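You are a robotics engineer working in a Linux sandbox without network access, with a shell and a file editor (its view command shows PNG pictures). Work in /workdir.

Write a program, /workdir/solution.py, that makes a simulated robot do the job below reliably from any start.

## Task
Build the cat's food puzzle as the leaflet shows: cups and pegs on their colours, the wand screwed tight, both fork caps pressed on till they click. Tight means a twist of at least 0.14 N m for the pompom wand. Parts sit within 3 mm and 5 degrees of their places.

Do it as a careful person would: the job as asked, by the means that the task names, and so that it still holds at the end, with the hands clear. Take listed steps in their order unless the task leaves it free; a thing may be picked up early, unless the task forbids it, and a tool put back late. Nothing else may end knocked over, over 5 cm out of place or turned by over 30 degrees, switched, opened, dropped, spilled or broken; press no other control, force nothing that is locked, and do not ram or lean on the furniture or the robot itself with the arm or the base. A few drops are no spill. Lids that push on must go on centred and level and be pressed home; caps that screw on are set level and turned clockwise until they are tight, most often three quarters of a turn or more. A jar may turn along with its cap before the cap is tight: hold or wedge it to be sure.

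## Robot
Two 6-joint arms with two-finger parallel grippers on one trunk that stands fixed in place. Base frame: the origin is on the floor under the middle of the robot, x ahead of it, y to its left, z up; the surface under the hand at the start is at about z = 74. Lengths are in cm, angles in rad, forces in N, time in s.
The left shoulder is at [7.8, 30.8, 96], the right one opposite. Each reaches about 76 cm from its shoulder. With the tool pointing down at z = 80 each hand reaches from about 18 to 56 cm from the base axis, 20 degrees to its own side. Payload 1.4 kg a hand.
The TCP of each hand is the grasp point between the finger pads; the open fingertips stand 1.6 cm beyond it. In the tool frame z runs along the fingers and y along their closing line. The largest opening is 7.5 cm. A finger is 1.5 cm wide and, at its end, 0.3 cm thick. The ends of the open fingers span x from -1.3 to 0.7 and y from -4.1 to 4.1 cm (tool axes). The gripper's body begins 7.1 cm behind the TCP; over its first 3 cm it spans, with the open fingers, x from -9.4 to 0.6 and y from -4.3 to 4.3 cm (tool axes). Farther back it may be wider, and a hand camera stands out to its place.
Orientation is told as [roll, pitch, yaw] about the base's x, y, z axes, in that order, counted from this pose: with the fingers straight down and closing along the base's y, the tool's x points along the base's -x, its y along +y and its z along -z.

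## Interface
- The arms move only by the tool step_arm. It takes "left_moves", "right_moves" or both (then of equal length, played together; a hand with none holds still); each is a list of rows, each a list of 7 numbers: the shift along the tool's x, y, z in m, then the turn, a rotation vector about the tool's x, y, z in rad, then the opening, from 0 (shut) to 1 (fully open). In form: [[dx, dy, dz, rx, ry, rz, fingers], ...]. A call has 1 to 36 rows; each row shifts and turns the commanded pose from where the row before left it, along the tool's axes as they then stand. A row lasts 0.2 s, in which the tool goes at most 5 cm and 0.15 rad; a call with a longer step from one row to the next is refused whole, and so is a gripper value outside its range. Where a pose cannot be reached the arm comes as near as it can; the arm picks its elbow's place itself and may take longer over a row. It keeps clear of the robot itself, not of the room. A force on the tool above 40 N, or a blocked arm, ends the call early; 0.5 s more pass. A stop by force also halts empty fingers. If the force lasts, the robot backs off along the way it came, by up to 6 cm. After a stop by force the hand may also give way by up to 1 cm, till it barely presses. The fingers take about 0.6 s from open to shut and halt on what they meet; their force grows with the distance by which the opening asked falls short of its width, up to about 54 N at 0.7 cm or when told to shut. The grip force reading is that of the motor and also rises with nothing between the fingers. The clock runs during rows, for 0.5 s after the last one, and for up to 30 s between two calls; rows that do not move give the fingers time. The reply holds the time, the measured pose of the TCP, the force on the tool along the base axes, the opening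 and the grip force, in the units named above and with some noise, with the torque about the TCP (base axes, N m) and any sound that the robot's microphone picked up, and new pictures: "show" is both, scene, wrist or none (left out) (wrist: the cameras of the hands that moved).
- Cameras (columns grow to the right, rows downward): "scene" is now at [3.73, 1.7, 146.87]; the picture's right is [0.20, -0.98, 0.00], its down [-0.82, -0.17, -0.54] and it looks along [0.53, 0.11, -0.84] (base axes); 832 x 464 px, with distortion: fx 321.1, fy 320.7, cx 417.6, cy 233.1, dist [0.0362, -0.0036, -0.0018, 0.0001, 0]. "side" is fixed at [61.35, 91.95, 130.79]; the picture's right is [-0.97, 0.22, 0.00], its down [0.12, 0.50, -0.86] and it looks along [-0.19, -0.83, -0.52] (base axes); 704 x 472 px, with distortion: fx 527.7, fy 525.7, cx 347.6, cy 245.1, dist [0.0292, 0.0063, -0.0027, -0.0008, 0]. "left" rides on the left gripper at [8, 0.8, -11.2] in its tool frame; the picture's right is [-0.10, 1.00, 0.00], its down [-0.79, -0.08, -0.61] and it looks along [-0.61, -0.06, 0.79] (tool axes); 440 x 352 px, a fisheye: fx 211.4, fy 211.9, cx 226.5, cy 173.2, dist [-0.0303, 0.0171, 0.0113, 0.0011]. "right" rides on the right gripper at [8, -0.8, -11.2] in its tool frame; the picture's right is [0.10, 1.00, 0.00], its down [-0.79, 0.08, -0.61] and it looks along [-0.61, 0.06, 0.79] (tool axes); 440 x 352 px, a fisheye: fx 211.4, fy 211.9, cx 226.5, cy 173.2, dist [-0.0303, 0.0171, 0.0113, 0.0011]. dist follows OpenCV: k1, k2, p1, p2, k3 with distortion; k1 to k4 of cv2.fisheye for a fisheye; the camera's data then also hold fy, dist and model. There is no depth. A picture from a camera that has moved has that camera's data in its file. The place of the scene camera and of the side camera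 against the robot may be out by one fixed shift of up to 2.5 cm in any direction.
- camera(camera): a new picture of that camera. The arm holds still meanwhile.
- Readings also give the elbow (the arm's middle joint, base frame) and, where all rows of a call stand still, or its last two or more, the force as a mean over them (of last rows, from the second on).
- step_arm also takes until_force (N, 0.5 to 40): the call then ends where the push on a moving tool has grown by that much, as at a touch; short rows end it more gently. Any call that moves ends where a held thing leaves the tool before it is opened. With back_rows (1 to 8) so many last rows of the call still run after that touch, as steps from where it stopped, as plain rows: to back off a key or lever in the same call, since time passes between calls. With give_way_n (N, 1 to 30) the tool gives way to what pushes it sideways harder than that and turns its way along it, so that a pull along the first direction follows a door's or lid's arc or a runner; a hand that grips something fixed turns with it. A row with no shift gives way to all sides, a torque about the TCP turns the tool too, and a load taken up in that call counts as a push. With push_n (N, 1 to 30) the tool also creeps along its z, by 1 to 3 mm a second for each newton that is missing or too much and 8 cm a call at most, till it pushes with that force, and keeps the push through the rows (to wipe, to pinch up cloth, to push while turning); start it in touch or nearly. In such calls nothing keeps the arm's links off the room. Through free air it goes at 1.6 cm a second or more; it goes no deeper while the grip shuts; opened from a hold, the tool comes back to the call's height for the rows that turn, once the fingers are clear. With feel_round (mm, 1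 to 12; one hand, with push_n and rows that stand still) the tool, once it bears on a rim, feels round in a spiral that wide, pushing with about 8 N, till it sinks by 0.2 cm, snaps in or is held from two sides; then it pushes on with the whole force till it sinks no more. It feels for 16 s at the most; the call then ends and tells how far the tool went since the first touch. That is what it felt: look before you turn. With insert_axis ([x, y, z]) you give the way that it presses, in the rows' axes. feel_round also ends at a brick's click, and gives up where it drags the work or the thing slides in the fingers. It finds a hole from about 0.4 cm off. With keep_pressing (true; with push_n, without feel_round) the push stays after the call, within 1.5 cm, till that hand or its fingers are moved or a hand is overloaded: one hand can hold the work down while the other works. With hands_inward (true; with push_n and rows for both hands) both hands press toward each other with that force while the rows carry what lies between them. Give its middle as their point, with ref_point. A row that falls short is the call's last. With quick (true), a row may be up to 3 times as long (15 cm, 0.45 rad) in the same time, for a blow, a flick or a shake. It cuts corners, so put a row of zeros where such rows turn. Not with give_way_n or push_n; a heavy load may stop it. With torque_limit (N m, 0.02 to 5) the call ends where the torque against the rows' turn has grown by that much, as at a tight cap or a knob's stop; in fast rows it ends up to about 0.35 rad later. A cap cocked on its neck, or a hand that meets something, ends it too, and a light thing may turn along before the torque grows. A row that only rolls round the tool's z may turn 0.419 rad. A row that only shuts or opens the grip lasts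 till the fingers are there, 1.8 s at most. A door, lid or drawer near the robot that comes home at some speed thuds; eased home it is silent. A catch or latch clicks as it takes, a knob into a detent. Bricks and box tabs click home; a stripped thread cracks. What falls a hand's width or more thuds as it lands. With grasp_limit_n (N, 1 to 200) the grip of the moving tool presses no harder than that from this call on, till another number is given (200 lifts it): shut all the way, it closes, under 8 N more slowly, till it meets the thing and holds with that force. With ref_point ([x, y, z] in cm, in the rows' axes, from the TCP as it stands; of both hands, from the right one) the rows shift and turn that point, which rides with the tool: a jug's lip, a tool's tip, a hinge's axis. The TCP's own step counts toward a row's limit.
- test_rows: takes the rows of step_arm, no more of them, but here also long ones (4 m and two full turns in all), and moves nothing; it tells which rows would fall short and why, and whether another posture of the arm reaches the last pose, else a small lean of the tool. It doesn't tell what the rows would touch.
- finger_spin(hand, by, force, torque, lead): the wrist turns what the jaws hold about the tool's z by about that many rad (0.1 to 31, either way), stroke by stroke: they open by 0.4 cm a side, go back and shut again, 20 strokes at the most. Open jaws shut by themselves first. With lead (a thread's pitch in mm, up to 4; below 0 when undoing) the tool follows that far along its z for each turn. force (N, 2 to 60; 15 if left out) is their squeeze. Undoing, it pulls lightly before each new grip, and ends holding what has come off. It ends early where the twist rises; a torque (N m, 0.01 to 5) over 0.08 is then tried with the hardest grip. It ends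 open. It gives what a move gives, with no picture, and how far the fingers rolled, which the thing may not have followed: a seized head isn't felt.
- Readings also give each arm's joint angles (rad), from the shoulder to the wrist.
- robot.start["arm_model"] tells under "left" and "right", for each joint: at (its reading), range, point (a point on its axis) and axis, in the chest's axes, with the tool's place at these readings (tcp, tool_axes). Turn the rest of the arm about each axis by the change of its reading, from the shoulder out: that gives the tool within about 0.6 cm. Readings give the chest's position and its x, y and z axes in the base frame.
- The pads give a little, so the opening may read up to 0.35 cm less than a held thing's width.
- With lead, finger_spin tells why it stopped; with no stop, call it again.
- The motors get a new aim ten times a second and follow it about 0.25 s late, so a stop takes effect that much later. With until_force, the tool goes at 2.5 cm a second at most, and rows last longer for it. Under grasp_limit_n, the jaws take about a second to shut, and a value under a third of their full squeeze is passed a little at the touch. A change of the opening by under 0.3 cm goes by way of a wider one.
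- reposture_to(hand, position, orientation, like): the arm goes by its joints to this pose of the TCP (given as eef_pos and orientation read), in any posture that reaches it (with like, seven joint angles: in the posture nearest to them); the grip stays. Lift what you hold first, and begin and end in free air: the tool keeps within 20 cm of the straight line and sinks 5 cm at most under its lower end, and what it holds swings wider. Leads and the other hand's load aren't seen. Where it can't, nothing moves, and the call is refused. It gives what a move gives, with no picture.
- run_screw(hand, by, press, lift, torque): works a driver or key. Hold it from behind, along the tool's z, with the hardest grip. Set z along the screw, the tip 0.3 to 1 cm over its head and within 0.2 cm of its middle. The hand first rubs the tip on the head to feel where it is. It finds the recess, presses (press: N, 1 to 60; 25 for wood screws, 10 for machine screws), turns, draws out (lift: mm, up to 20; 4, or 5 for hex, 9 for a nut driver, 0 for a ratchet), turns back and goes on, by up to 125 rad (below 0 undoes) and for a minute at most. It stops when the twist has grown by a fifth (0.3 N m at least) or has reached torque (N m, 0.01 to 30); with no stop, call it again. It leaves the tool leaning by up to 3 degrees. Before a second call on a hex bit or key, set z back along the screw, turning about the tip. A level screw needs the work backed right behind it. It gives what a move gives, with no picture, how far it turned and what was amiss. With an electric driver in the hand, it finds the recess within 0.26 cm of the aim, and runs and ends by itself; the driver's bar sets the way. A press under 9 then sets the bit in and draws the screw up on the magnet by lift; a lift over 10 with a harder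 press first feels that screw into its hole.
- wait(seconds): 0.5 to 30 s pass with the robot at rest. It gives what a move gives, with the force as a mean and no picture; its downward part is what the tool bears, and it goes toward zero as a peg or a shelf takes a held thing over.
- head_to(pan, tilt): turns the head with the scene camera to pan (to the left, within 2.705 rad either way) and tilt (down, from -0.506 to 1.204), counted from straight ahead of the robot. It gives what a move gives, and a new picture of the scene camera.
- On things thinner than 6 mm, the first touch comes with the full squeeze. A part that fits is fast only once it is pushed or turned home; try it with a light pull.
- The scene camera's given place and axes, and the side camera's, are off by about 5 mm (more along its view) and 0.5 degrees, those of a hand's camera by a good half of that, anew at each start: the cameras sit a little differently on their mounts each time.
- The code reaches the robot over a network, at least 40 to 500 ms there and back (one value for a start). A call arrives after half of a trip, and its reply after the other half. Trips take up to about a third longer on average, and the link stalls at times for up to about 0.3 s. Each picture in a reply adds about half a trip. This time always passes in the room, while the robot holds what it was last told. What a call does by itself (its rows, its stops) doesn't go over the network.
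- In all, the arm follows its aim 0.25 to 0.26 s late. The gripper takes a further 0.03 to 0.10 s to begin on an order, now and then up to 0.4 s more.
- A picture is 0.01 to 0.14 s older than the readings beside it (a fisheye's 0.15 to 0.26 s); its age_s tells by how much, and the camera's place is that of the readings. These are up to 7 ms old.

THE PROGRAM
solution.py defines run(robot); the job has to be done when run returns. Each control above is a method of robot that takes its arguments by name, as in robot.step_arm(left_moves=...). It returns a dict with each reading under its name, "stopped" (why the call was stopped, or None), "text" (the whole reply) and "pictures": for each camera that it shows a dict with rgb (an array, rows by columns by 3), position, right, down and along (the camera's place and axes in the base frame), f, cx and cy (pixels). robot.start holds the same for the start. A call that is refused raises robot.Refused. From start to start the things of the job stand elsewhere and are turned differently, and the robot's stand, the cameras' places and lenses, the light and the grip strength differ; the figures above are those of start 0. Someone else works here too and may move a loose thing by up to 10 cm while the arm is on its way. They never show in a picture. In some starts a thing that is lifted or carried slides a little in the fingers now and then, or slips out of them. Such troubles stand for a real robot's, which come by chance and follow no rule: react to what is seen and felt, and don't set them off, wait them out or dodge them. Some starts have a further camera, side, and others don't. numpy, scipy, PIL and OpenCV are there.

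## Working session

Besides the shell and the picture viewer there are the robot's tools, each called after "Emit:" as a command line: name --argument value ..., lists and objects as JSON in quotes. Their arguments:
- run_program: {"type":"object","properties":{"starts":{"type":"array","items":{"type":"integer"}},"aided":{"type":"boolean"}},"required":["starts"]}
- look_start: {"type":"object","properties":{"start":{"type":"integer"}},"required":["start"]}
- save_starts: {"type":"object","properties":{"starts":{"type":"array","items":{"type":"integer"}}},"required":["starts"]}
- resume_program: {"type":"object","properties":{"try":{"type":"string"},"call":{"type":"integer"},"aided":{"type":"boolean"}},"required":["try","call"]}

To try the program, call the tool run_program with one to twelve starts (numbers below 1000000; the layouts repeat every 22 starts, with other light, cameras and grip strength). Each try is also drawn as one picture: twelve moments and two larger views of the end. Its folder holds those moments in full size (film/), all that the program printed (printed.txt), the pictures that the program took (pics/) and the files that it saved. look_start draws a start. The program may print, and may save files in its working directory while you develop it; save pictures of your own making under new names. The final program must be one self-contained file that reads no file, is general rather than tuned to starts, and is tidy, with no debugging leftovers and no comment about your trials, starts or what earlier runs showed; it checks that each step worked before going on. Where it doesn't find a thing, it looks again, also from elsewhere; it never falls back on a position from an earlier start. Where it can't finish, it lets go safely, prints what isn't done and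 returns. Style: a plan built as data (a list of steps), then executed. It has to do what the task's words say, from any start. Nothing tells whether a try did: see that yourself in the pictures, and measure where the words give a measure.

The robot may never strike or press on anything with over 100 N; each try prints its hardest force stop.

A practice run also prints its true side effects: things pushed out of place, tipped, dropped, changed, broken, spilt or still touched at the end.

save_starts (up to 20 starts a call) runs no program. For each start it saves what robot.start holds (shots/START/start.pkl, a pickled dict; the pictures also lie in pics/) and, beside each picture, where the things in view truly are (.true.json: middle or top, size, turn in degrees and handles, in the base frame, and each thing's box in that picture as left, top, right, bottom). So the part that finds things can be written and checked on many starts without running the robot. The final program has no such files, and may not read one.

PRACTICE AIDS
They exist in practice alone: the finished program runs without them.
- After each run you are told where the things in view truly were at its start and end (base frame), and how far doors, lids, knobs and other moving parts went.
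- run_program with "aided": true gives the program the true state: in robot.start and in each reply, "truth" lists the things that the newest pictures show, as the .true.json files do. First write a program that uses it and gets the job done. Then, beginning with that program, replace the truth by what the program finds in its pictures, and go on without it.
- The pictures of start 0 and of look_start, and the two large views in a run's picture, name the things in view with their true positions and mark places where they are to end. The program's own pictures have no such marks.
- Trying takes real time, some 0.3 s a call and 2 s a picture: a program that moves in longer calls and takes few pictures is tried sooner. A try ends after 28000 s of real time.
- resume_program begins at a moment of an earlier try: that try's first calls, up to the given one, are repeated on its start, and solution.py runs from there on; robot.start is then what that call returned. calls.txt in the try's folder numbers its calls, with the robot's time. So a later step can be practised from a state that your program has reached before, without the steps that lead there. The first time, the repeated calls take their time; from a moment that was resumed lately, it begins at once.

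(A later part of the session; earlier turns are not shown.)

```bash
cd /workdir && cat src/a_geometry.py src/b_shapes.py
```

```text
"""Builds the cat's food puzzle with two arms, a head camera and two hand cameras.

Lengths are in cm and angles in rad. A pose is a 4 x 4 matrix in the base frame.
"""
import contextlib
import copy
import functools
import itertools
import math
from dataclasses import dataclass

import cv2
import numpy as np
from scipy.linalg import block_diag
from scipy.ndimage import gaussian_filter1d
from scipy.spatial import ConvexHull
from scipy.spatial.transform import Rotation

# ----------------------------------------------------------------------------- geometry

DEG = math.pi / 180
UP = np.array([0.0, 0.0, 1.0])
DOWN = np.diag([-1.0, 1.0, -1.0])


def rot(v):
    return cv2.Rodrigues(np.asarray(v, float))[0]


def rotvec(R):
    return Rotation.from_matrix(R).as_rotvec()


def rx(a):
    return rot([a, 0, 0])


def ry(a):
    return rot([0, a, 0])


def rz(a):
    return rot([0, 0, a])


def pose(R=None, p=(0, 0, 0)):
    T = np.eye(4)
    if R is not None:
        T[:3, :3] = R
    T[:3, 3] = p
    return T


def at(x, y, z, yaw=0.0):
    return pose(rz(yaw), (x, y, z))


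def inv(T):
    return pose(T[:3, :3].T, -T[:3, :3].T @ T[:3, 3])


def apply(T, points):
    return np.asarray(points, float) @ T[:3, :3].T + T[:3, 3]


def shifted(T, d):
    return pose(T[:3, :3], T[:3, 3] + d)


def raised(T, h):
    return shifted(T, h * UP)


def nudged(T, twist):
    """T turned about its own origin by twist[:3] and shifted by twist[3:], both in base axes."""
    return pose(rot(twist[:3]) @ T[:3, :3], T[:3, 3] + twist[3:])


def between(A, B):
    """The twist that nudges A to B."""
    return np.r_[rotvec(B[:3, :3] @ A[:3, :3].T), B[:3, 3] - A[:3, 3]]


def turned(T, v, about):
    R = rot(v)
    return pose(R @ T[:3, :3], about + R @ (T[:3, 3] - about))


def norm(v):
    return float(np.linalg.norm(v))


def unit(v):
    return v / (np.linalg.norm(v, axis=-1, keepdims=True) + 1e-12)


def wrap(a):
    return (a + math.pi) % (2 * math.pi) - math.pi


def heading(T):
    return math.atan2(T[1, 0], T[0, 0])


def angle(u, v):
    return math.acos(np.clip(unit(u) @ unit(v), -1, 1))


def aligning(u, v):
    """The rotation vector that takes direction u to v."""
    return unit(np.cross(u, v)) * angle(u, v)


def tool_axes(yaw, tilt=0.0):
    """Fingers closing level, pointing down and leaning by tilt toward the heading yaw."""
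    return rz(yaw) @ ry(-tilt) @ DOWN


# ----------------------------------------------------------------------------- kinematics

SIDE = {"left": 1.0, "right": -1.0}
OTHER = {"left": "right", "right": "left"}
JOINT_RANGE = np.array([[-2.58, 3.01], [-1.53, 2.05], [0.035, 3.05], [-1.535, 1.535], [0.035, 3.1], [-2.059, 2.059]])
UPPER_ARM, FOREARM, FOREARM_BEND = 26.4, math.hypot(24.5, 6.0), math.atan2(6.0, 24.5)
FLANGE = np.array([[0, 0, 1], [0, 1, 0], [-1, 0, 0.0]])


def arm_base(side):
    return np.array([6.0, 30.0 * SIDE[side], 96.0])


def forward(side, q):
    """The tool's pose at these joint angles, and the places of the elbow and the wrist."""
    s = SIDE[side]
    R = rz(-s * q[0])
    elbow = arm_base(side) + R @ [2, 0, 0] + R @ ry(q[1]) @ [0, 0, UPPER_ARM]
    R = R @ ry(q[1] + q[2] - math.pi / 2)
    wrist = elbow + R @ [24.5, 0, 6.0]
    R = R @ ry(q[3])
    hand = wrist + R @ [7.4, 0, 0]
    R = R @ rz(s * (q[4] - math.pi / 2)) @ rx(-s * q[5])
    return pose(R @ FLANGE, hand + R @ [16.63, 0, -4.4]), elbow, wrist


def joints(side, T):
    """Joint angles for one tool pose or a stack of them, and the reach to spare in cm."""
    s = SIDE[side]
    y, z = T[..., :3, 1], T[..., :3, 2]
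    w = T[..., :3, 3] - 4.4 * T[..., :3, 0] - 16.63 * z - arm_base(side)
    swing = np.arctan2(w[..., 1], w[..., 0])
    c, n = np.cos(swing), np.sin(swing)
    aside = np.arcsin(np.clip(c * z[..., 1] - n * z[..., 0], -1, 1))
    pitch = np.arctan2(-z[..., 2], c * z[..., 0] + n * z[..., 1])
    out = np.hypot(w[..., 0], w[..., 1]) - 2 - 7.4 * np.cos(pitch)
    high = w[..., 2] + 7.4 * np.sin(pitch)
    span = np.hypot(out, high)
    bend = np.arccos(np.clip((span**2 - UPPER_ARM**2 - FOREARM**2) / (2 * UPPER_ARM * FOREARM), -1, 1))
    shoulder = np.arctan2(out, high) - np.arctan2(FOREARM * np.sin(bend), UPPER_ARM + FOREARM * np.cos(bend))
    elbow = bend + FOREARM_BEND
    y_out, y_side = c * y[..., 0] + n * y[..., 1], c * y[..., 1] - n * y[..., 0]
    y_along = np.cos(pitch) * y_out - np.sin(pitch) * y[..., 2]
    roll = np.arctan2(np.sin(pitch) * y_out + np.cos(pitch) * y[..., 2], np.cos(aside) * y_side - np.sin(aside) * y_along)
    q = np.stack([-s * swing, shoulder, elbow, pitch - shoulder - elbow + math.pi / 2, math.pi / 2 + s * aside, -s * roll], -1)
    return q, UPPER_ARM + FOREARM - span


def room(side, T, offsets):
    """How far inside the arm's range a pose lies, in cm; a joint's degree counts as a quarter of a cm."""
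    q, spare = joints(side, T)
    inside = np.minimum(q - np.maximum(offsets, 0) - JOINT_RANGE[:, 0], JOINT_RANGE[:, 1] - q + np.minimum(offsets, 0)).min(-1)
    return np.minimum(spare, inside / DEG / 4)


# ----------------------------------------------------------------------------- shapes

TABLE = 74.0
COLOURS = {
    "table": (150, 151, 156), "wood": (225, 197, 148), "edge": (150, 115, 70), "hole": (75, 48, 22), "dark": (88, 62, 48),
    "pit": (22, 14, 10), "fork": (195, 148, 88), "black": (36, 36, 40), "white": (232, 232, 232), "steel": (175, 185, 200),
    "pink": (190, 112, 145), "purple": (100, 60, 132), "teal": (35, 105, 105), "orange": (215, 115, 35),
    "green": (68, 124, 70), "red": (175, 35, 28), "yellow": (190, 150, 35), "blue": (28, 70, 140),
    "red ring": (215, 75, 60), "yellow ring": (230, 208, 80), "blue ring": (68, 115, 175),
    "orange ring": (230, 152, 75), "green ring": (88, 148, 80), "robot": (52, 52, 54), "paper": (232, 228, 218),
}


class Solid:
    """A convex piece: the planes of its faces, and points along its edges with the two faces that meet there."""

    def __init__(self, corners, colour=None, ball=False, spacing=0.2):
        self.corners, self.colour, self.ball = np.asarray(corners, float), colour, ball
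        hull = ConvexHull(self.corners)
        self.planes, face = np.unique(np.round(hull.equations, 5) + 0.0, axis=0, return_inverse=True)
        face = face.ravel()
        self.middle = (self.corners.min(0) + self.corners.max(0)) / 2
        self.radius = np.linalg.norm(self.corners - self.middle, axis=1).max()
        points, tangents, faces = [], [], []
        for i, (simplex, neighbours) in enumerate(zip(hull.simplices, hull.neighbors)):
            for k, j in enumerate(neighbours):
                if j > i and self.planes[face[i], :3] @ self.planes[face[j], :3] < 0.9999:
                    a, b = self.corners[np.delete(simplex, k)]
                    n = max(1, round(norm(b - a) / spacing))
                    points.append(a + (b - a) * (np.arange(n)[:, None] + 0.5) / n)
                    tangents += [unit(b - a)] * n
                    faces += [(face[i], face[j])] * n
        self.points, self.tangents, self.faces = np.concatenate(points), np.array(tangents), np.array(faces)

    def silhouette(self, eye):
        if self.ball:
            d = eye - self.middle
            u = unit(np.cross(d, [0.3, 0.5, 0.8]))
            ring = circle(1, 48) @ [u, np.cross(unit(d), u)]
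            lean = min(self.radius / norm(d), 0.9)
            return self.middle + self.radius * (ring * math.sqrt(1 - lean**2) + unit(d) * lean), np.cross(unit(d), ring), ring
        front = (self.planes[:, :3] @ eye + self.planes[:, 3] > 0)[self.faces]
        rim = front[:, 0] != front[:, 1]
        return self.points[rim], self.tangents[rim], self.planes[self.faces[rim], :3].sum(1)

    def distance(self, points):
        return (points @ self.planes[:, :3].T + self.planes[:, 3]).max(-1)


def circle(r, n=32):
    a = np.arange(n) * 2 * math.pi / n
    return r * np.c_[np.cos(a), np.sin(a)]


def box(x, y, z, colour=None, spacing=0.2):
    """A box; each side is given by its two ends or by half its length."""
    return Solid(list(itertools.product(*[s if np.ndim(s) else (-s, s) for s in (x, y, z)])), colour, spacing=spacing)


def lathe(profile, colour=None, n=32, T=np.eye(4)):
    return Solid(apply(T, [(*p, z) for r, z in profile for p in circle(r, n)]), colour)


def slab(profile, half, colour=None):
    return Solid([(x, y, z) for y, z in profile for x in (-half, half)], colour)


def ball(r, z, colour):
    corners = [(*p, z + r * math.sin(a)) for a in np.linspace(-1.4, 1.4, 9) for p in circle(r * math.cos(a), 12)]
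    return Solid(corners, colour, ball=True)


def border(corners, z, inside, outside):
    """Points along a level, anticlockwise outline, each with its tangent, its normal and the colour on either side."""
    rows = []
    for a, b in zip(corners, np.roll(corners, -1, 0)):
        n, t = max(1, round(norm(b - a) / 0.3)), unit(b - a)
        rows += [(*(a + (b - a) * (i + 0.5) / n), z, *t, 0, t[1], -t[0], 0, *COLOURS[inside], *COLOURS[outside]) for i in range(n)]
    return rows


def disc(x, y, r):
    n = max(12, round(r * 24))
    return circle(r / math.cos(math.pi / n), n) + (x, y)


def oblong(x, y, dx, dy):
    return np.array([(x - dx, y - dy), (x + dx, y - dy), (x + dx, y + dy), (x - dx, y + dy)])


class Shape:
    """Convex solids that make up a thing, and patches on top of the first: each an outline, its colour and the one round it, if it is sharp."""

    def __init__(self, solids, patches=()):
        self.solids, self.patches, self.top = solids, patches, solids[0].corners[:, 2].max()
        self.markings = np.reshape([row for p in patches if p[2] for row in border(p[0], self.top, *p[1:])], (-1, 15))
        self.paint = np.zeros((640, 640, 3), np.uint8) if patches else None
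        for corners, colour, _ in patches:
            cv2.fillConvexPoly(self.paint, np.int32(np.round(20 * corners + 320)), COLOURS[colour])
        self.corners = np.concatenate([s.corners for s in solids])
        self.middle = (self.corners.min(0) + self.corners.max(0)) / 2
        self.radius = np.linalg.norm(self.corners - self.middle, axis=1).max()

    def edges(self, eye):
        parts = [np.c_[np.hstack(rim), np.zeros((len(rim[0]), 3))] for rim in (s.silhouette(eye) for s in self.solids)]
        m = self.markings[self.markings[:, 2] < eye[2]]
        rows = np.concatenate(parts + [np.c_[m[:, :9], tone(m[:, 9:12]) - tone(m[:, 12:])]])
        return rows[:, :3], rows[:, 3:6], rows[:, 6:9], rows[:, 9:]

    def painted(self, points, colours):
        """The colours of points on the thing, with the patches laid over."""
        x, y = np.int32(np.clip(np.round(20 * points[:, :2] + 320), 0, 639)).T
        paint = self.paint[y, x]
        return np.where((paint.any(1) & (abs(points[:, 2] - self.top) < 0.01))[:, None], paint, colours)

    def distance(self, points):
        return np.min([s.distance(points) for s in self.solids], 0)


@dataclass(eq=False)
class Thing:
    """Something in the room. A vague thing only hides and hinders: its shape is a rough one.

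    A thing with a carrier (the board or the holder) stands at the pose local on it and moves with it.
    A hand gives it a berth of so many cm more than other things."""
    kind: str
    shape: Shape
    colour: str
    T: np.ndarray = None
    vague: bool = False
    berth: float = 0.0
    carrier: object = None
    local: np.ndarray = None
    fitted: object = None

    @property
    def middle(self):
        return apply(self.T, self.shape.middle)

    def put(self, T, carrier=None):
        self.T, self.carrier, self.local = T, carrier, None if carrier is None else inv(carrier.T) @ T


BOARD_TOP, SUNK, HOLDER_TOP = 2.4, 1.2, 1.6
STUD = (1.6, 0.2)
FORK_SLOTS = [(-13.6, 5.0), (-2.6, 5.0)]
FENCE_SLOTS = [(6.6, -4.8), (10.2, -4.8), (13.8, -4.8)]
PEG_HOLES = {"green": [(7.0, 3.6), (11.4, 3.6)], "orange": [(4.8, 8.0), (9.2, 8.0), (13.6, 8.0)]}
CUP_WELLS = {"red": (-12.2, -6.6), "yellow": (-6.2, -6.6), "blue": (-0.2, -6.6)}
HOLDER_PLACES = {
    "fence": [at(u, -5, 0.4) for u in (-9.5, -5.5, -1.5)],
    "fork": [at(u, -5, 0.4) for u in (3.5, 8.5)],
    "tall peg": [at(u, v, 0.4) for u, v in ((-9.5, 3.5), (-0.3, 3.5), (-7.2, 8), (-4.9, 3.5), (-2.6, 8))],
    "wand": [at(7, 4.4, 0.4)],
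}


def board_shape():
    patches = [patch for colour, p in CUP_WELLS.items() for patch in ((disc(*p, 2.8), colour + " ring", "wood"), (disc(*p, 2.15), "edge", None))]
    patches += [(oblong(*p, 0.51, 1.81), "hole", "wood") for p in FORK_SLOTS] + [(oblong(*p, 0.32, 4.22), "hole", "wood") for p in FENCE_SLOTS]
    for colour, holes in PEG_HOLES.items():
        for p in holes:
            patches += [(disc(*p, 1.2), colour + " ring", "wood"), (disc(*p, 0.46), "hole", "wood")]
    return Shape([box(16, 10.5, (0, BOARD_TOP), spacing=0.5)], patches)


def peg_shape(height):
    return Shape([lathe([(0.37, 0), (0.46, 0.15), (0.46, 1.25)], n=24), lathe([(0.78, 1.25), (0.78, height - 0.26), (0.54, height)])])


def finger_shape(s):
    cuts = [(1.4, -0.42, 0.25), (0.8, -1.0, 0.41), (-0.5, -2.06, 0.56), (-2.5, -3.1, 1.23), (-4.4, -5.8, 2.08)]
    rings = [[(x, s * y, z) for x in (back, 0.6) for y in (0, thick)] for z, back, thick in cuts]
    return Shape([Solid(a + b) for a, b in zip(rings, rings[1:])])


LEVEL_AXIS = pose(ry(math.pi / 2) @ rz(math.pi / 6))
SHAPES = {
    "board": board_shape(),
    "holder": Shape([box(12, 10.5, (0, HOLDER_TOP), spacing=0.4)],
                    [(disc(*T[:2, 3], 0.5), "pit", "dark") for T in HOLDER_PLACES["tall peg"][3:]]),
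    "leaflet": Shape([Solid([(x, y, z) for y in (-21, 21) for x, z in ((0, 0), (15, 26), (19, 0))], spacing=0.7)]),
    "wand": Shape([lathe([(1.32, 0), (1.32, 2.35), (1.17, 2.5)], "black"), lathe([(0.41, 2.5), (0.41, 10.3)], n=24), ball(1.36, 11.5, "pink")]),
    "fork": Shape([box(0.5, 1.8, (0, 5.55))]
                  + [slab([(s * 1.8, 5), (s * 1.8, 7.4), (s * 0.67, 7.4), (s * 0.48, 7), (s * 0.48, 5)], 0.5) for s in (-1, 1)]),
    "drum": Shape([lathe([(2.45, -4.2), (2.45, 4.2)], n=6, T=LEVEL_AXIS), lathe([(0.4, -6.25), (0.4, 6.25)], "steel", 16, LEVEL_AXIS)]),
    "cap": Shape([box(0.78, 2.08, (0, 1.5))]),
    "short peg": peg_shape(4.5),
    "tall peg": peg_shape(6.7),
    "fence": Shape([box(0.3, 4.2, (0, 3.7))]
                   + [slab([(max(y - 1.4, -4.2), 3.7), (min(y + 1.4, 4.2), 3.7), (y, 4.4)], 0.3) for y in (-4.2, -1.4, 1.4, 4.2)]),
    "cup": Shape([lathe([(1.82, 0), (2.02, 0.2), (2.05, 2.92), (1.98, 3.0)], n=48)]),
    "lid": Shape([lathe([(1.56, 0), (1.76, 0.3), (1.76, 0.7)]), lathe([(2.24, 0.7), (2.24, 1.04)], n=48),
                  lathe([(0.7, 1.04), (0.7, 2.2)], n=24), lathe([(0.7, 2.16), (0.9, 2.67), (0.7, 2.91)], n=24)]),
}
FINGERS = {s: finger_shape(s) for s in (-1, 1)}
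KNUCKLES = {s: Shape([box((-9.4, 0.7), (0, 3 * s), (-7.1, -4.3), spacing=9)]) for s in (-1, 1)}
PALM = Shape([box((-9.4, 0.7), 4.5, (-9.5, -7), spacing=9), box((-7.3, -1.5), 2.9, (-20, -9), spacing=9)])
WRIST = Shape([box((0, 10.5), 2.2, (-14.2, -10.4), spacing=9), box((-14, 0), 4, (-24, -15.5), spacing=9)])
LIMB = Shape([lathe([(4.5, -3), (4.5, 28)], n=8)])
TRUNK = Thing("trunk", Shape([box((-20, 16.5), 44, (TABLE, 85.6), spacing=9)]
                             + [lathe([(7.6, 85), (7.6, 102)], n=12, T=at(6, 30 * s, 0)) for s in (-1, 1)]), "robot", np.eye(4), True, 1.2)


def gripper(tool, width, vague=True, berth=0.0):
    """The fingers and the palm, as things that show in the hand's own camera."""
    jaws = [Thing("finger", shapes[s], "robot", tool @ at(0, s * width / 2, 0), vague or shapes is KNUCKLES, berth)
            for shapes in (FINGERS, KNUCKLES) for s in (-1, 1)]
    return jaws + [Thing("palm", PALM, "robot", tool, True, berth)]


def whole_hand(tool, width, berth):
    return gripper(tool, width, berth=berth) + [Thing("wrist", WRIST, "robot", tool, True, 1.7 * berth)]


def whole_arm(side, tool, width, berth=1.5):
    """An arm as things that the other one has to look past and keep clear of."""
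    _, elbow, wrist = forward(side, joints(side, tool)[0])
    limbs = [Thing("limb", LIMB, "robot", pose(rot(aligning(UP, end - elbow)), elbow), True, 4.0) for end in (arm_base(side), wrist)]
    return whole_hand(tool, width, berth) + limbs
```

```bash
cd /workdir && cat src/h_cell.py && cat dev/hook.py dev/traces.py && cat /tmp/x.py
```

```text
# ----------------------------------------------------------------------------- looking round

KIT = ([("wand", "fork")] + [("fork", "fork")] * 2 + [("fence", "teal")] * 3 + [("tall peg", "orange")] * 3 + [("drum", "purple")]
       + [("cup", colour) for colour in CUP_WELLS] + [("lid", "white")] * 3 + [("cap", "black")] * 2 + [("short peg", "green")] * 2)
HEAD_POSES = [(0.15, 0.95), (0.5, 0.85), (-0.25, 0.85)]
SURE = 0.5


def still_there(world, views, part):
    """Whether pictures show a part in its place. One of wood hardly shows against the board."""
    if support(views, part, world.things())[1] < 15:
        return True
    score, T = best_pose(views, part, world.things(), [part.T], np.diag([0.03] * 3 + [0.12] * 3), 300)
    return score > (0.15 if part.colour == "fork" else 0.3)


class Cell:
    """The robot with its two arms and what it knows of the table."""

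    def __init__(self, robot):
        self.robot, self.world = robot, World()
        self.arms = {side: Arm(robot, self.world, side) for side in SIDE}
        self.arms["left"].partner, self.arms["right"].partner = self.arms["right"], self.arms["left"]
        self.shunned = []
        for kind, colour in KIT:
            part = Thing(kind, SHAPES[kind], colour)
            if kind in HOLDER_PLACES:
                part.carrier, part.local = self.world.holder, HOLDER_PLACES[kind][sum(p.kind == kind for p in self.world.parts)]
            self.world.parts.append(part)

    def loaded_arm(self):
        return next((arm for arm in self.arms.values() if arm.held is not None), None)

    def park(self):
        for arm in sorted(self.arms.values(), key=lambda arm: abs(arm.tool()[1, 3])):
            arm.park()

    def anchor(self, view, base):
        """Fits a head picture's pose to the board and the holder. Returns whether this one shows where it is thought to be."""
        world, wobble = self.world, np.diag([1e-3] * 3 + [0.05] * 3) ** 2
        return world.adopt(view, world.weigh(view, lambda x: nudged(view.given, world.errors("head", x)), wobble,
                                             sorted(world.bases, key=lambda t: t is not base), True))

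    def head_view(self, pan, tilt):
        """A head picture with its pose. A base that doesn't show in its place is looked for anew."""
        world, view = self.world, View(self.robot.head_to(pan=pan, tilt=tilt)["pictures"]["scene"])
        view.hands = [t for arm in self.arms.values() for t in arm.body()]
        for base in (world.board, world.holder):
            if base.T is None or not self.anchor(view, base):
                score, T = find_base(view, base, world.parts)
                if score > 0.3:
                    world.loosen(base, 1.5, 0.05, T)
                    self.anchor(view, base)
        return view

    def survey(self):
        """Finds everything on the table, and learns the errors of arms and cameras."""
        world = self.world
        for arm in self.arms.values():
            arm.move(*arm.way_up(arm.target(), 98)[1:], opening=OPEN, still=1)
        self.park()
        for pan, tilt in HEAD_POSES:
            view = self.head_view(pan, tilt)
            if len(world.bases) == 2:
                break
        else:
            raise Trouble("the board or the holder is not to be seen")
        world.leaflet.T = find_leaflet(view, world.leaflet, world.things())[1]
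        for arm in self.arms.values():
            self.calibrate(arm)
        view = self.head_view(*HEAD_POSES[0])
        world.leaflet.T = find_leaflet(view, world.leaflet, world.things())[1]
        self.find_missing(view, KINDS)

    def calibrate(self, arm):
        """Looks at the board from several postures, high above everything."""
        s, base, middle = SIDE[arm.side], arm_base(arm.side), self.world.board.middle
        ahead = math.atan2(*(middle - base)[1::-1])
        own = np.array([36, 38 * s, 0])
        for tilt, yaw, back in ((20, ahead - 0.7 * s, 14), (0, ahead, 14), (40, ahead, 9), (20, ahead + 0.7 * s, 14),
                                (15, math.atan2(*(middle - own)[1::-1]), norm((middle - own)[:2]))):
            T = pose(tool_axes(yaw, tilt * DEG), (middle[0] - back * math.cos(yaw), middle[1] - back * math.sin(yaw), 94))
            for _ in range(30):
                if arm.room(T) < 2:
                    T = shifted(T, unit(((30, 30 * s, 0) - T[:3, 3]) * (1, 1, 0)))
            arm.travel(T, look=True)
            arm.look_at_fingers()
            arm.look(self.world.board, search=True)
        arm.park()

    def close_view(self, point, base=None, along=UP):
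        """A picture of a place from near by, best along a direction, taken by a free hand; nothing if none can see it."""
        options = [(*option, arm) for arm in self.arms.values() if arm.held is None
                   for option in itertools.islice(arm.viewpoints([np.asarray(point, float)], along, arm.partner.body() if arm.partner.held else ()), 1)]
        if options:
            _, T, arm = min(options, key=lambda entry: entry[0])
            arm.partner.park()
            arm.travel(T, opening=WATCHING, look=True)
            return arm.look(base, search=True)

    def find_missing(self, view, wanted):
        """Looks for the parts whose place isn't known: in a head picture, then from near by, and for the wanted kinds all over the table."""
        world, unsure = self.world, []
        for part in [p for p in world.parts if p.T is None]:
            score, T = (0.0, None) if part in world.last_seen else find_standing(view, part, world.things())
            part.put(T if score > 0.2 else None)
            if score < SURE:
                unsure.append(part)
        for part in unsure:
            if part.T is not None:
                world.lose(part, part.T)
            if part.kind in wanted or part in world.last_seen and world.last_seen[part].vague:
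                self.search(part, view, part.kind in wanted)

    def search(self, part, view, everywhere):
        """Examines what looks like a lost part: in a head picture, round its last place, and then all over the table."""
        world, tried, best = self.world, [], (0.3, None)
        last = world.last_seen[part].middle if part in world.last_seen else None
        spots = [np.array([x, y]) for x in (28, 46, 64) for y in (-44, -24, -4, 16, 36, 56) if everywhere]
        spots.sort(key=lambda p: norm(p - ((50, 0) if last is None else last[:2])))
        views = (self.close_view((*spot[:2], TABLE + 2)) for spot in ([] if last is None else [last]) + spots)
        for view in itertools.chain([view], filter(None, views)):
            for strength, point in sightings(view, part, world.things(), last)[:2]:
                if strength > 0.07 and best[0] < SURE and all(norm(point - p) > 3.5 for p in tried):
                    tried.append(point)
                    best = max(best, self.examine(part, point), key=lambda entry: entry[0])
            if best[0] >= SURE or len(tried) > 7:
                break
        part.put(best[1])
        if part in world.last_seen:
            world.last_seen[part].vague = False

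    def examine(self, part, point):
        """Looks at a place from above and from the side for a part in any pose. Returns the best score and pose."""
        views, points, along = [], [], UP
        for within in (6.0, 4.0):
            view = self.close_view(point, along=along)
            seen = [] if view is None else sightings(view, part, self.world.things(), point, within + part.shape.radius / 2)
            if not seen or seen[0][0] < 0.04:
                break
            point, along = seen[0][1], unit(np.cross(UP, point - view.eye))
            views.append(view)
            points.append(point)
        return find_fallen(views, points, part, self.world.things()) if views else (0.0, None)

    def review(self, wanted=()):
        """Parks the arms and looks whether the loose parts are still in their places."""
        world = self.world
        self.park()
        view = self.head_view(*HEAD_POSES[0])
        for part in world.parts:
            if part.T is not None and part.carrier is None and all(part is not arm.held for arm in self.arms.values()):
                if len(outline(view, part, world.things()).points) > 12:
                    if best_pose([view], part, world.things(), [part.T], level_freedom(0.5, 0.03), 200)[0] < 0.2:
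                        world.lose(part, part.T)
        self.find_missing(view, wanted)

    def inspect(self):
        """Looks at the board from all round. A part that doesn't show in its place is examined, and looked for if it has left it."""
        world, board = self.world, self.world.board
        corners = [(-9, -6), (-8, 5), (9, 6), (10, -5)]
        views = [self.close_view(apply(board.T, (u, v, BOARD_TOP + 3)), board, unit(board.T[:3, :3] @ (u, 2 * v, 16))) for u, v in corners]
        for part in [p for p in world.parts if p.fitted and p.kind in FEET]:
            near = sorted(filter(None, views), key=lambda view: -len(outline(view, part, world.things()).points))[:2]
            if not still_there(world, near, part):
                closer = [self.close_view(part.middle, board, along) for along in (UP, board.T[:3, 0], board.T[:3, 1])]
                if not still_there(world, list(filter(None, closer)), part):
                    world.lose(part, part.T)


# ======== DEV HOOK
import pickle,time,base64,zlib,traceback,os,io
np.set_printoptions(precision=2,suppress=True,linewidth=200)
G_=globals(); ST={'n':0,'t':0,'depth':0,'cpu':time.process_time(),'wall':time.time()}; BLOB=None; ONLY=None; CAP=2700
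ROBOT=[*FINGERS.values(),*KNUCKLES.values(),PALM,WRIST,LIMB]
def say(*a):
    with open('say.txt','a') as f: print('%4d %4.0fs'%(ST['n'],ST['t']),' '*ST['depth'],*a,file=f)
def tw(t): return '[%s]d [%s]mm'%(' '.join('%.1f'%x for x in t[:3]/DEG),' '.join('%.1f'%x for x in t[3:]*10))
def ps(T): return 'None' if T is None else '(%.1f %.1f %.1f y%.0f l%.0f)'%(*T[:3,3],heading(T)/DEG,math.acos(np.clip(T[2,2],-1,1))/DEG)
class Spy:
    def __init__(s,robot): s.r=robot; s.start=robot.start; s.Refused=robot.Refused
    def __getattr__(s,name):
        def call(**kw):
            if time.time()-ST['wall']>CAP: raise TimeoutError('wall cap')
            try: r=getattr(s.r,name)(**kw)
            except s.Refused as e: say('REFUSED',name,e); raise
            ST['n']+=1; ST['t']=r.get('time_s',ST['t'])
            odd=[l for l in r.get('text','').split('\n') if l and not any(k in l for k in ('time_s','_eef_pos','_orientation','_force:','mean force','_wrist_torque','_grip_width','_joint angles','_elbow','joints allow','chest ','head pan','stops so far','every row is'))]
            if odd: say('~',name,*[o[:230] for o in odd])
            return r
        return call
def draw(view,things,centre,r=70,scale=3,among=None):
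    im=cv2.resize(view.rgb,None,fx=scale,fy=scale,interpolation=cv2.INTER_CUBIC)
    for t in things:
        if t.T is None: continue
        l=match(outline(view,t,among or things),2)
        if not len(l.points): continue
        for p,o in zip(view.project(apply(t.T,l.points)),l.agreeing()): cv2.circle(im,(int(round(((p[0]+.5)*scale-.5)*8)),int(round(((p[1]+.5)*scale-.5)*8))),8,(0,255,0) if o else (255,0,255),-1,cv2.LINE_AA,3)
    if r:
        im=cv2.copyMakeBorder(im,900,900,900,900,0); x,y=(np.clip(view.project(centre),0,view.size)*scale+900).astype(int); im=im[y-r*scale:y+r*scale,x-r*scale:x+r*scale]
    return np.ascontiguousarray(im[::-1,::-1] if view.fisheye else im)
def overlay(views,things,centre,name,r=70,scale=3):
    name='%04d_%s'%(ST['n'],name.replace(' ','_'))
    im=np.hstack([draw(v,things,centre,r,scale,ST['cell'].world.things()) for v in views])
    cv2.putText(im,name,(3,14),0,0.5,(255,255,0)); os.makedirs('o',exist_ok=True); cv2.imwrite('o/%s.jpg'%name,im[...,::-1])
def status(arm,tag=''):
    r=arm.reply; s=arm.side
    say(tag,'lag',arm.lag()*10,'F',r[s+'_force'],'Tq',r[s+'_wrist_torque'],'w',arm.width,r[s+'_finger_force'],'STOP' if r['stopped'] else '')
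def consts():
    C={('c',k):v for k,v in G_.items() if isinstance(v,type) and k in('Cell','World','Arm','Thing','Seat','Leg','Grasp','Place','Hook','Meeting')}
    C.update({('s',k):v for k,v in SHAPES.items()}); C.update({('g',k,i):g for k,v in GRASPS.items() for i,g in enumerate(v)})
    C.update({('r',k,i):g for k,v in RESCUES.items() for i,g in enumerate(v)})
    C.update({('p',i,j):p for i,s in enumerate(PLAN) for j,p in enumerate(s.places)}); return C
def dump(cell,name):
    C={id(v):k for k,v in consts().items()}; C[id(cell.robot)]=('robot',)
    for a in cell.arms.values(): C[id(a.reply)]=('reply',)
    for a in cell.arms.values():
        if a.picture is not None: C[id(a.picture)]=('none',)
    class P(pickle.Pickler):
        def persistent_id(s,o): return C.get(id(o))
    os.makedirs(name,exist_ok=True)
    with open(name+'/%04d.pkl'%ST['n'],'wb') as f: P(f).dump((ST['n'],cell))
def restore(robot,blob):
    C=consts(); C['robot',]=robot; C['reply',]=robot.start; C['none',]=None
    class U(pickle.Unpickler):
        def persistent_load(s,k): return C.get(k)
    ST['n'],cell=U(io.BytesIO(blob)).load(); return cell
def trace(name,before=None,after=None,owner=None):
    f=G_[name] if owner is None else getattr(owner,name)
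    def g(*a,**k):
        if before: 
            m=before(*a,**k)
            if m is not None: say(name,m)
        ST['depth']+=1
        try: r=f(*a,**k)
        finally: ST['depth']-=1
        if after:
            m=after(r,*a,**k)
            if m is not None: say('=',name,m)
        return r
    if owner is None:
        G_[name]=g
        for s in PLAN:
            if s.fasten is f: s.fasten=g
    else: setattr(owner,name,g)
def gname(g): 
    k,i=next(((k,v.index(g)) for k,v in [*GRASPS.items(),*RESCUES.items()] if g in v),(0,-1)); return 'g%d t%.0f w%.1f'%(i,math.acos(-g.G[2,2])/DEG,g.width)
def sname(s): return '%s%s'%('table' if s.carrier is None else s.carrier.kind,ps(s.local))
def layout(w): return '\n'.join('      %s %s %s %s'%(t.kind,t.colour,ps(t.T),'F' if t.fitted else '' if t.carrier is None else t.carrier.kind) for t in [w.board,w.holder,w.leaflet]+w.parts)
def _nc(cell,*a): dump(cell,'st'); ST['c0']=time.process_time()
trace('next_carry',_nc,lambda r,cell,*a:'none' if r[2] is None else '%s %s at %s %s %s -> %s (%.0fs cpu; total cpu %.0f wall %.0f)'%(r[1].colour,r[1].kind,ps(r[1].T),r[2].side,gname(r[2].grasp)+' HANDED'*r[2].handed,sname(r[2].seat),time.process_time()-ST['c0'],time.process_time()-ST['cpu'],time.time()-ST['wall']))
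trace('carry_out',lambda c,s:'======== '+s.name)
trace('bring_board_near',lambda c:dump(c,'st'))
trace('best_drag',None,lambda r,w,j:'stay' if r is None else '%s %s'%(r[0],tw(between(r[2][0],r[2][-1]))))
trace('drag_board',None,lambda r,c,s,p,way:'miss '+tw(between(way[-1],c.world.board.T)))
MAXT=14
def _rec(c,t,*a):
    ST['tr']=ST.get('tr',0)+1
    if ST['tr']>MAXT: raise TimeoutError('too many troubles')
    return '!!!! %s: %s'%(type(t).__name__,t)
trace('recover',_rec)
_print=print
def print(*a,**k):
    if a and a[0]=='trouble:': say('print',*a)
    else: _print(*a,**k)
trace('find_base',None,lambda r,v,b,p:'%s %.2f %s'%(b.kind,r[0],ps(r[1])))
trace('find_standing',None,lambda r,v,p,*a,**k:'%s %s %.2f %s'%(p.colour,p.kind,r[0],ps(r[1])))
def _fm(r,c,v,w): overlay([v],c.world.things(),None,'head',0,2); return '\n'+layout(c.world)
trace('find_missing',None,_fm,Cell)
trace('search',lambda c,p,v,e:p.kind,lambda r,c,p,v,e:ps(p.T),Cell)
trace('examine',lambda c,p,pt:str(pt),lambda r,*a:'%.2f %s'%(r[0],ps(r[1])),Cell)
def _ff0(vs,pts,p,th): keep(vs,'ff'); pickle.dump((pts,ST['cell'].world.parts.index(p)),open('lk/%04d.ff'%ST['n'],'wb')); ST['c1']=time.process_time()
def _ff(r,vs,pts,p,th): overlay(vs,[Thing(p.kind,p.shape,p.colour,r[1])],pts[-1],'fallen_'+p.kind); return 'cpu %.0f'%(time.process_time()-ST['c1'])
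trace('find_fallen',_ff0,_ff)
trace('hand_over',lambda w,g,s:g.side,lambda r,w,g,s:status(g.partner,'handed'))
trace('best_meeting',None,lambda r,w,p,s,h,se:None if len(h)>1 else '%.1f %s'%(r[0],r[2] and ps(r[2].T)+gname(r[2].grasp)))
trace('shed',lambda *a:'')
trace('inspect',lambda c:'',None,Cell)
def _look(v,a,base=None,search=False): return '%s good %d bias %s'%(a.side[0],v.good,tw(a.bias))
trace('look',None,_look,Arm)
def keep(vs,tag):
    dump(ST['cell'],'lk'); import copy; out=[]
    for v in vs:
        v=copy.copy(v); v.image=v.tones=None; v.hands=[(h.T,[i for i,s in enumerate(ROBOT) if s is h.shape][0]) for h in v.hands]; out.append(v.__dict__)
    pickle.dump(out,open('lk/%04d.views'%ST['n'],'wb'))
def _lal(r,a,vs): overlay(vs,[a.held]+a.world.bases,a.held.middle,'load_'+a.held.kind,70); return '%s moved %s'%(' '.join('%.0f/%d'%support([v],a.held,a.world.things()) for v in vs),tw(between(vs[0].tool@ST['grip'],vs[0].tool@a.grip)))
trace('look_at_load',lambda a,vs:(ST.update(grip=a.grip),keep(vs,'load'))[0],_lal,Arm)
def _sp0(w,v,p): ST['was']=p.T; keep([v],'spot')
def _sp(r,w,v,p): overlay([v],[p],p.middle,'spot_'+p.kind); return '%.2f moved %s'%(shown_well([v],p,w.things()),tw(between(ST['was'],p.T)))
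trace('spot',_sp0,_sp)
def _aw(r,a,pts):
    if not a.watched: return 'NONE'
    s=pts[:3,3]-apply(a.partner.where(),LENS); return 'far %.0f along %.2f cpu %.1f'%(norm(s),abs(unit(s)@a.where()[:3,1]),time.process_time()-ST['c1'])
trace('ask_to_watch',lambda *a:ST.update(c1=time.process_time()),_aw,Arm)
trace('pick',lambda c,p,l:p.kind,lambda r,c,p,l:status(c.arms[l.side],'picked'))
trace('reach_in',None,lambda r,a,T,h:'miss %s'%tw(between(T,a.where())))
trace('hover',None,lambda r,a,s,e:'miss %s'%tw(between(e(),a.load())))
def _rel(a):
    s,t=ST.get('seat',(None,None))
    if s is None or a.held is None: return ''
    m=between(s.T@t,a.load()); R=s.T[:3,:3]; return tw(np.r_[R.T@m[:3],R.T@m[3:]])
def _seat(a,s,t,*x):
    ST['seat']=(s,t); T=s.T@t@inv(a.grip); v=s.T[:3,:3].T@(T@a.camera)[:3,2]
    return 'tilt %.0f view %.2f %.2f room %.1f gap %.1f'%(math.acos(-T[2,2])/DEG,v[0],v[1],a.room(T),clearance(a.balls(T,False),a.obstacles()))
trace('bear',None,lambda r,a,*x,**k:status(a,'bear '+_rel(a)),Arm)
trace('hook_in',lambda a,s,t,h:'pull %s'%h.pull[:2])
trace('sink_straight',lambda *a:'',lambda r,a,*x:'%s %s'%(r,_rel(a)))
trace('feel_in',lambda *a:'',lambda r,a,*x:'%s %s'%(r,_rel(a)))
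trace('off_seat',None,lambda r,a,*x:_rel(a))
def _st(r,w,vs,p): keep(vs,'left'); overlay(vs,[p],p.middle,'left_'+p.kind); s,T=best_pose(vs,p,w.things(),[p.T],np.diag([.04,.04,.04,.2,.2,.2]),300); return '%s %.2f off %s'%(r,s,'' if T is None else tw(between(p.T,T)))
trace('still_there',None,_st)
trace('tighten',lambda a,f,i:'idle %.2f'%i,lambda r,*a:r)
for _n in('press_in','clip_on','set_down'): trace(_n,lambda *a,**k:(ST.update(fresh=True),_seat(*a))[1])
for _n in('screw_on','let_go'): trace(_n,lambda *a,**k:'')
def _mv(r,a,*p,**k):
    if k.get('pace')==0.25: status(a,'dn '+_rel(a))
    elif VERBOSE or 'torque_limit' in k or k.get('opening')==0 or a.held is not None and a.held.kind=='wand' and k.get('still'): status(a,'mv')
VERBOSE=False
trace('move',None,_mv,Arm)
_run=run
def run(robot):
    robot=Spy(robot); made=[]
    if BLOB:
        cell=restore(robot,base64.b64decode(BLOB)); G_['Cell'].__new__=lambda *a:cell; Cell.__init__=lambda *a:None; Cell.survey=lambda s:None
        if any(p.fitted for p in cell.world.parts): G_['bring_board_near']=lambda c:None
    init=Cell.__init__
    def spy_init(s,r): init(s,r); made.append(s); ST['cell']=s
    Cell.__init__=spy_init
    if ONLY: 
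        co=carry_out; G_['carry_out']=lambda c,s:co(c,s) if s.name in ONLY else None
    try: _run(robot)
    except Exception: say(traceback.format_exc()); print(traceback.format_exc()[-130:])
    say('END cpu %.0f wall %.0f\n'%(time.process_time()-ST['cpu'],time.time()-ST['wall'])+layout(made[0].world)); dump(made[0],'st')
def _mv2(r,a,*p,**k):
    T=a.where(); say('at',T[:3,3],'rot',tw(between(ST.setdefault('T0',T),T))[:18],'aim',tw(between(T,a.target())),'F',a.force,'Tq',a.torque,'w',a.width)
trace('move',None,_mv2,Arm)
_db=drag_board
def drag_board(*a):
    _db(*a); raise TimeoutError
```

```bash
cd /workdir && ls runs/032* && cut -c1-230 runs/032_start49/say.txt | tail -50
```

```text
calls.txt
film
film.png
pics
printed.txt
say.txt
solution.py
st
  32  123s    at [43.25 19.14 76.86] rot [0.7 -4.3 -0.4]d [ aim [2.6 18.4 3.5]d [-79.4 14.6 4.7]mm F [18.8  0.2  4. ] Tq [-0.07  0.1   0.22] w 1.8
  33  124s    at [43.13 19.16 76.83] rot [0.8 -4.2 -0.4]d [ aim [3.1 19.0 3.7]d [-83.0 16.3 6.7]mm F [17.3  0.4  0.4] Tq [-0.02 -0.02  0.17] w 1.8
  34  126s    at [43.76 19.11 77.1 ] rot [0.8 -5.7 -0.2]d [ aim [0.3 4.4 0.4]d [-19.1 2.4 -1.4]mm F [4.4 0.6 0.4] Tq [-0.06  0.15  0.18] w 1.8
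  35  127s    at [43.01 19.21 76.89] rot [0.8 -4.3 -0.4]d [ aim [0.4 3.0 0.5]d [-11.5 1.3 0.7]mm F [ 3.07 -0.56 -0.1 ] Tq [-0.03 -0.03  0.  ] w 3.61
  36  129s    at [41.78 19.57 81.65] rot [1.6 -1.4 -0.2]d [ aim [-0.5 0.0 0.3]d [0.7 -2.2 3.1]mm F [-0.9  0.  -1.4] Tq [ 0.03 -0.03 -0.01] w 3.58
  38  139s    at [51.42 23.85 80.5 ] rot [-1.0 -8.4 168.7]d aim [-0.1 0.1 0.3]d [-0.8 -0.6 1.8]mm F [-0.88 -0.07 -0.11] Tq [-0.03  0.01 -0.02] w 0.97
  38  139s    = look l good 348 bias [-0.1 -0.1 -0.0]d [0.2 -0.3 0.3]mm
  38  139s   = drag_board miss [0.0 0.0 0.4]d [48.2 0.1 0.0]mm
  38  139s  Traceback (most recent call last):
  File "solution.py", line 2706, in run
    try: _run(robot)
         ~~~~^^^^^^^
  File "solution.py", line 2539, in run
    bring_board_near(cell)
    ~~~~~~~~~~~~~~~~^^^^^^
  File "solution.py", line 2610, in g
    try: r=f(*a,**k)
           ~^^^^^^^^
  File "solution.py", line 2397, in bring_board_near
    drag_board(cell, *drag)
    ~~~~~~~~~~^^^^^^^^^^^^^
  File "solution.py", line 2715, in drag_board
    _db(*a); raise TimeoutError
             ^^^^^^^^^^^^^^^^^^
TimeoutError

  38  139s  END cpu 9 wall 103
      board wood (53.9 19.4 74.0 y-87 l0) 
      holder dark (42.9 -14.3 74.0 y-91 l0) 
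      leaflet paper (73.6 8.0 74.0 y1 l0) 
      wand fork (47.2 -21.4 74.4 y-91 l0) holder
      fork fork (37.8 -17.7 74.4 y-91 l0) holder
      fork fork (37.7 -22.7 74.4 y-91 l0) holder
      fence teal (38.1 -4.7 74.4 y-91 l0) holder
      fence teal (38.0 -8.7 74.4 y-91 l0) holder
      fence teal (37.9 -12.7 74.4 y-91 l0) holder
      tall peg orange (46.6 -4.9 74.4 y-91 l0) holder
      tall peg orange (46.4 -14.1 74.4 y-91 l0) holder
      tall peg orange (51.1 -7.3 74.4 y-91 l0) holder
      drum purple (64.9 43.6 76.1 y42 l0) 
      cup red (40.3 40.8 74.0 y-2 l0) 
      cup yellow (48.9 40.3 74.0 y3 l0) 
      cup blue (33.7 12.3 74.0 y-2 l0) 
      lid white (53.2 49.0 74.0 y-16 l0) 
      lid white (67.6 58.3 74.0 y-6 l0) 
      lid white (39.1 64.0 74.0 y4 l0) 
      cap black (38.9 53.8 74.0 y52 l0) 
      cap black (52.7 59.2 74.0 y143 l0) 
      short peg green (65.4 -1.2 74.0 y-4 l0) 
      short peg green (56.8 -0.8 74.0 y-3 l0) 
```

```bash
cd /workdir && cut -c1-200 runs/032_start49/say.txt | head -30; for n in 47 48 51 53; do echo == $n; grep -n "best_drag\|drag_board" runs/031_start$n/say.txt | cut -c1-140; done; for n in 45 46 49 54 56 50 52 58; do echo == $n; grep -n "best_drag\|drag_board" runs/031_start$n/say.txt | cut -c1-140; done
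```

```text
  18    0s   = best_drag left [0.0 0.0 -0.3]d [-50.0 -0.5 0.0]mm
  19  109s    at [44.58 19.16 80.49] rot [0.0 0.0 0.0]d [0. aim [0.0 -0.1 0.0]d [-1.2 0.3 0.6]mm F [-1.58  0.35  0.05] Tq [-0.01  0.   -0.02] w 3.61
  19  109s    = look l good 456 bias [0.1 -0.0 0.0]d [0.3 0.7 -0.3]mm
  20  110s     at [44.43 19.2  80.46] rot [0.1 -0.0 -0.0]d [ aim [-0.1 -0.2 0.0]d [-0.6 -1.1 1.9]mm F [ 1.8 -0.9  0. ] Tq [-0.01 -0.03  0.01] w 3.61
  21  112s     at [44.48 19.06 77.16] rot [0.1 -0.4 -0.2]d [ aim [-0.2 0.0 0.2]d [-0.3 -0.6 0.8]mm F [-0.5  0.9  0.5] Tq [0.02 0.02 0.02] w 3.61
  21  112s    = reach_in miss [0.1 -0.3 -0.2]d [-0.3 -0.6 1.1]mm
  22  114s     mv lag [ 0.86 -0.88  0.75] F [1.0, -0.5, 1.5] Tq [-0.03, 0.21, -0.03] w 1.75 54.7 
  22  114s    at [44.39 19.17 77.13] rot [0.2 -0.3 0.1]d [- aim [-0.3 -0.0 -0.0]d [0.6 -1.6 1.1]mm F [ 0.29 -0.12  2.13] Tq [-0.03  0.21 -0.03] w 1.75
  23  115s    at [43.96 19.12 77.03] rot [0.1 -2.7 -0.2]d [ aim [0.8 7.7 1.3]d [-34.1 4.7 1.2]mm F [6.  0.4 1.4] Tq [0.   0.12 0.1 ] w 1.76
  24  116s    at [43.88 19.06 77.05] rot [0.1 -3.7 -0.2]d [ aim [1.1 9.2 1.5]d [-40.7 6.3 1.6]mm F [12.6 -0.5  2.2] Tq [-0.07  0.36  0.2 ] w 1.77
  25  117s    at [43.85 19.03 77.07] rot [0.1 -3.7 -0.2]d [ aim [1.6 10.3 1.7]d [-45.5 7.9 2.3]mm F [13.6  1.7 -0.5] Tq [-0.11  0.47  0.3 ] w 1.79
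  26  118s    at [43.8  19.02 77.05] rot [0.2 -3.9 -0.3]d [ aim [1.7 11.7 2.0]d [-50.9 9.0 2.0]mm F [15.5  0.7  0.8] Tq [-0.16  0.4   0.2 ] w 1.79
  27  119s    at [43.76 19.08 76.98] rot [0.3 -4.1 -0.3]d [ aim [1.9 12.9 2.3]d [-56.2 9.7 2.9]mm F [11.   0.2  0.4] Tq [-0.16  0.09  0.24] w 1.79
  28  120s    at [43.67 19.09 76.95] rot [0.4 -3.9 -0.2]d [ aim [2.0 13.9 2.4]d [-60.7 10.7 3.0]mm F [14.1  1.4  0.9] Tq [-0.15  0.27  0.26] w 1.79
  29  120s    at [43.48 19.12 76.9 ] rot [0.5 -3.8 -0.2]d [ aim [2.1 14.8 2.7]d [-64.5 11.6 3.7]mm F [14.   0.5  0.3] Tq [-0.22  0.07  0.18] w 1.8
  30  121s    at [43.42 19.18 76.86] rot [0.5 -4.2 -0.3]d [ aim [2.3 16.2 2.9]d [-70.4 11.9 4.1]mm F [16.6  0.2  0.9] Tq [-0.07  0.05  0.04] w 1.8
  31  122s    at [43.36 19.16 76.85] rot [0.5 -4.3 -0.4]d [ aim [2.4 17.4 3.2]d [-75.1 12.9 4.3]mm F [19.   0.9  1.6] Tq [-0.08  0.32  0.24] w 1.8
  32  123s    at [43.25 19.14 76.86] rot [0.7 -4.3 -0.4]d [ aim [2.6 18.4 3.5]d [-79.4 14.6 4.7]mm F [18.8  0.2  4. ] Tq [-0.07  0.1   0.22] w 1.8
  33  124s    at [43.13 19.16 76.83] rot [0.8 -4.2 -0.4]d [ aim [3.1 19.0 3.7]d [-83.0 16.3 6.7]mm F [17.3  0.4  0.4] Tq [-0.02 -0.02  0.17] w 1.8
  34  126s    at [43.76 19.11 77.1 ] rot [0.8 -5.7 -0.2]d [ aim [0.3 4.4 0.4]d [-19.1 2.4 -1.4]mm F [4.4 0.6 0.4] Tq [-0.06  0.15  0.18] w 1.8
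  35  127s    at [43.01 19.21 76.89] rot [0.8 -4.3 -0.4]d [ aim [0.4 3.0 0.5]d [-11.5 1.3 0.7]mm F [ 3.07 -0.56 -0.1 ] Tq [-0.03 -0.03  0.  ] w 3.61
  36  129s    at [41.78 19.57 81.65] rot [1.6 -1.4 -0.2]d [ aim [-0.5 0.0 0.3]d [0.7 -2.2 3.1]mm F [-0.9  0.  -1.4] Tq [ 0.03 -0.03 -0.01] w 3.58
  38  139s    at [51.42 23.85 80.5 ] rot [-1.0 -8.4 168.7]d aim [-0.1 0.1 0.3]d [-0.8 -0.6 1.8]mm F [-0.88 -0.07 -0.11] Tq [-0.03  0.01 -0.02] w 0.97
  38  139s    = look l good 348 bias [-0.1 -0.1 -0.0]d [0.2 -0.3 0.3]mm
  38  139s   = drag_board miss [0.0 0.0 0.4]d [48.2 0.1 0.0]mm
  38  139s  Traceback (most recent call last):
  File "solution.py", line 2706, in run
    try: _run(robot)
         ~~~~^^^^^^^
  File "solution.py", line 2539, in run
== 47
77:  51  318s   = best_drag left [0.0 0.0 19.9]d [-25.8 -27.3 0.0]mm
82:  68  360s   = drag_board miss [0.0 0.0 -5.2]d [1.8 0.1 0.0]mm
83:  68  360s   = best_drag stay
== 48
55:  22  135s   = best_drag right [0.0 0.0 -16.1]d [-49.8 -19.8 0.0]mm
60:  45  198s   = drag_board miss [0.0 0.0 3.3]d [5.7 14.9 0.0]mm
61:  45  198s   = best_drag stay
== 51
48:  17   89s   = best_drag left [0.0 0.0 31.0]d [-57.9 -2.5 0.0]mm
53:  53  183s   = drag_board miss [0.0 0.0 -4.7]d [-2.7 -17.1 0.0]mm
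54:  53  183s   = best_drag stay
== 53
55:  22  128s   = best_drag left [0.0 0.0 9.5]d [-61.8 -22.1 0.0]mm
60:  45  189s   = drag_board miss [0.0 0.0 -0.2]d [10.1 6.2 0.0]mm
61:  45  189s   = best_drag stay
== 45
48:  18   97s   = best_drag left [0.0 0.0 6.0]d [-52.8 48.3 0.0]mm
53:  41  158s   = drag_board miss [0.0 0.0 -3.7]d [42.7 -38.5 0.0]mm
54:  41  158s   = best_drag left [0.0 0.0 3.8]d [-35.9 31.9 0.0]mm
59:  63  211s   = drag_board miss [0.0 0.0 -2.2]d [28.8 -27.5 0.0]mm
60:  63  211s   = best_drag left [0.0 0.0 3.4]d [-36.6 31.5 0.0]mm
65:  84  264s   = drag_board miss [0.0 0.0 -2.8]d [33.5 -29.6 0.0]mm
== 46
48:  17   99s   = best_drag left [0.0 0.0 4.3]d [-25.6 7.3 0.0]mm
53:  39  163s   = drag_board miss [0.0 0.0 -2.4]d [20.4 -5.6 0.0]mm
54:  39  163s   = best_drag stay
== 49
48:  18   96s   = best_drag left [0.0 0.0 -0.3]d [-50.0 -0.5 0.0]mm
53:  38  148s   = drag_board miss [0.0 0.0 0.2]d [47.4 0.3 0.0]mm
54:  38  148s   = best_drag left [0.0 0.0 -0.3]d [-50.0 -0.5 0.0]mm
59:  60  195s   = drag_board miss [0.0 0.0 0.2]d [47.5 0.4 0.0]mm
60:  60  195s   = best_drag left [0.0 0.0 -0.3]d [-50.0 -0.5 0.0]mm
65:  82  242s   = drag_board miss [0.0 0.0 0.1]d [45.5 0.1 0.0]mm
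== 54
48:  17   98s   = best_drag left [0.0 0.0 3.6]d [-26.9 6.4 0.0]mm
53:  40  163s   = drag_board miss [0.0 0.0 -2.0]d [21.0 -6.7 0.0]mm
54:  40  163s   = best_drag left [0.0 0.0 1.9]d [-22.5 18.6 0.0]mm
59:  61  219s   = drag_board miss [0.0 0.0 -1.5]d [18.4 -16.1 0.0]mm
60:  61  219s   = best_drag stay
== 56
48:  17   93s   = best_drag left [0.0 0.0 11.9]d [-31.2 -4.6 0.0]mm
53:  39  155s   = drag_board miss [0.0 0.0 -2.7]d [7.0 -3.2 0.0]mm
54:  39  155s   = best_drag left [0.0 0.0 -0.6]d [-29.9 -0.9 0.0]mm
59:  60  207s   = drag_board miss [0.0 0.0 -0.1]d [24.1 0.6 0.0]mm
60:  60  207s   = best_drag left [0.0 0.0 -0.5]d [-30.0 -0.8 0.0]mm
65:  83  262s   = drag_board miss [0.0 0.0 0.0]d [22.7 0.4 0.0]mm
== 50
48:  18   94s   = best_drag stay
== 52
48:  18   92s   = best_drag stay
== 58
48:  20  104s   = best_drag stay
```

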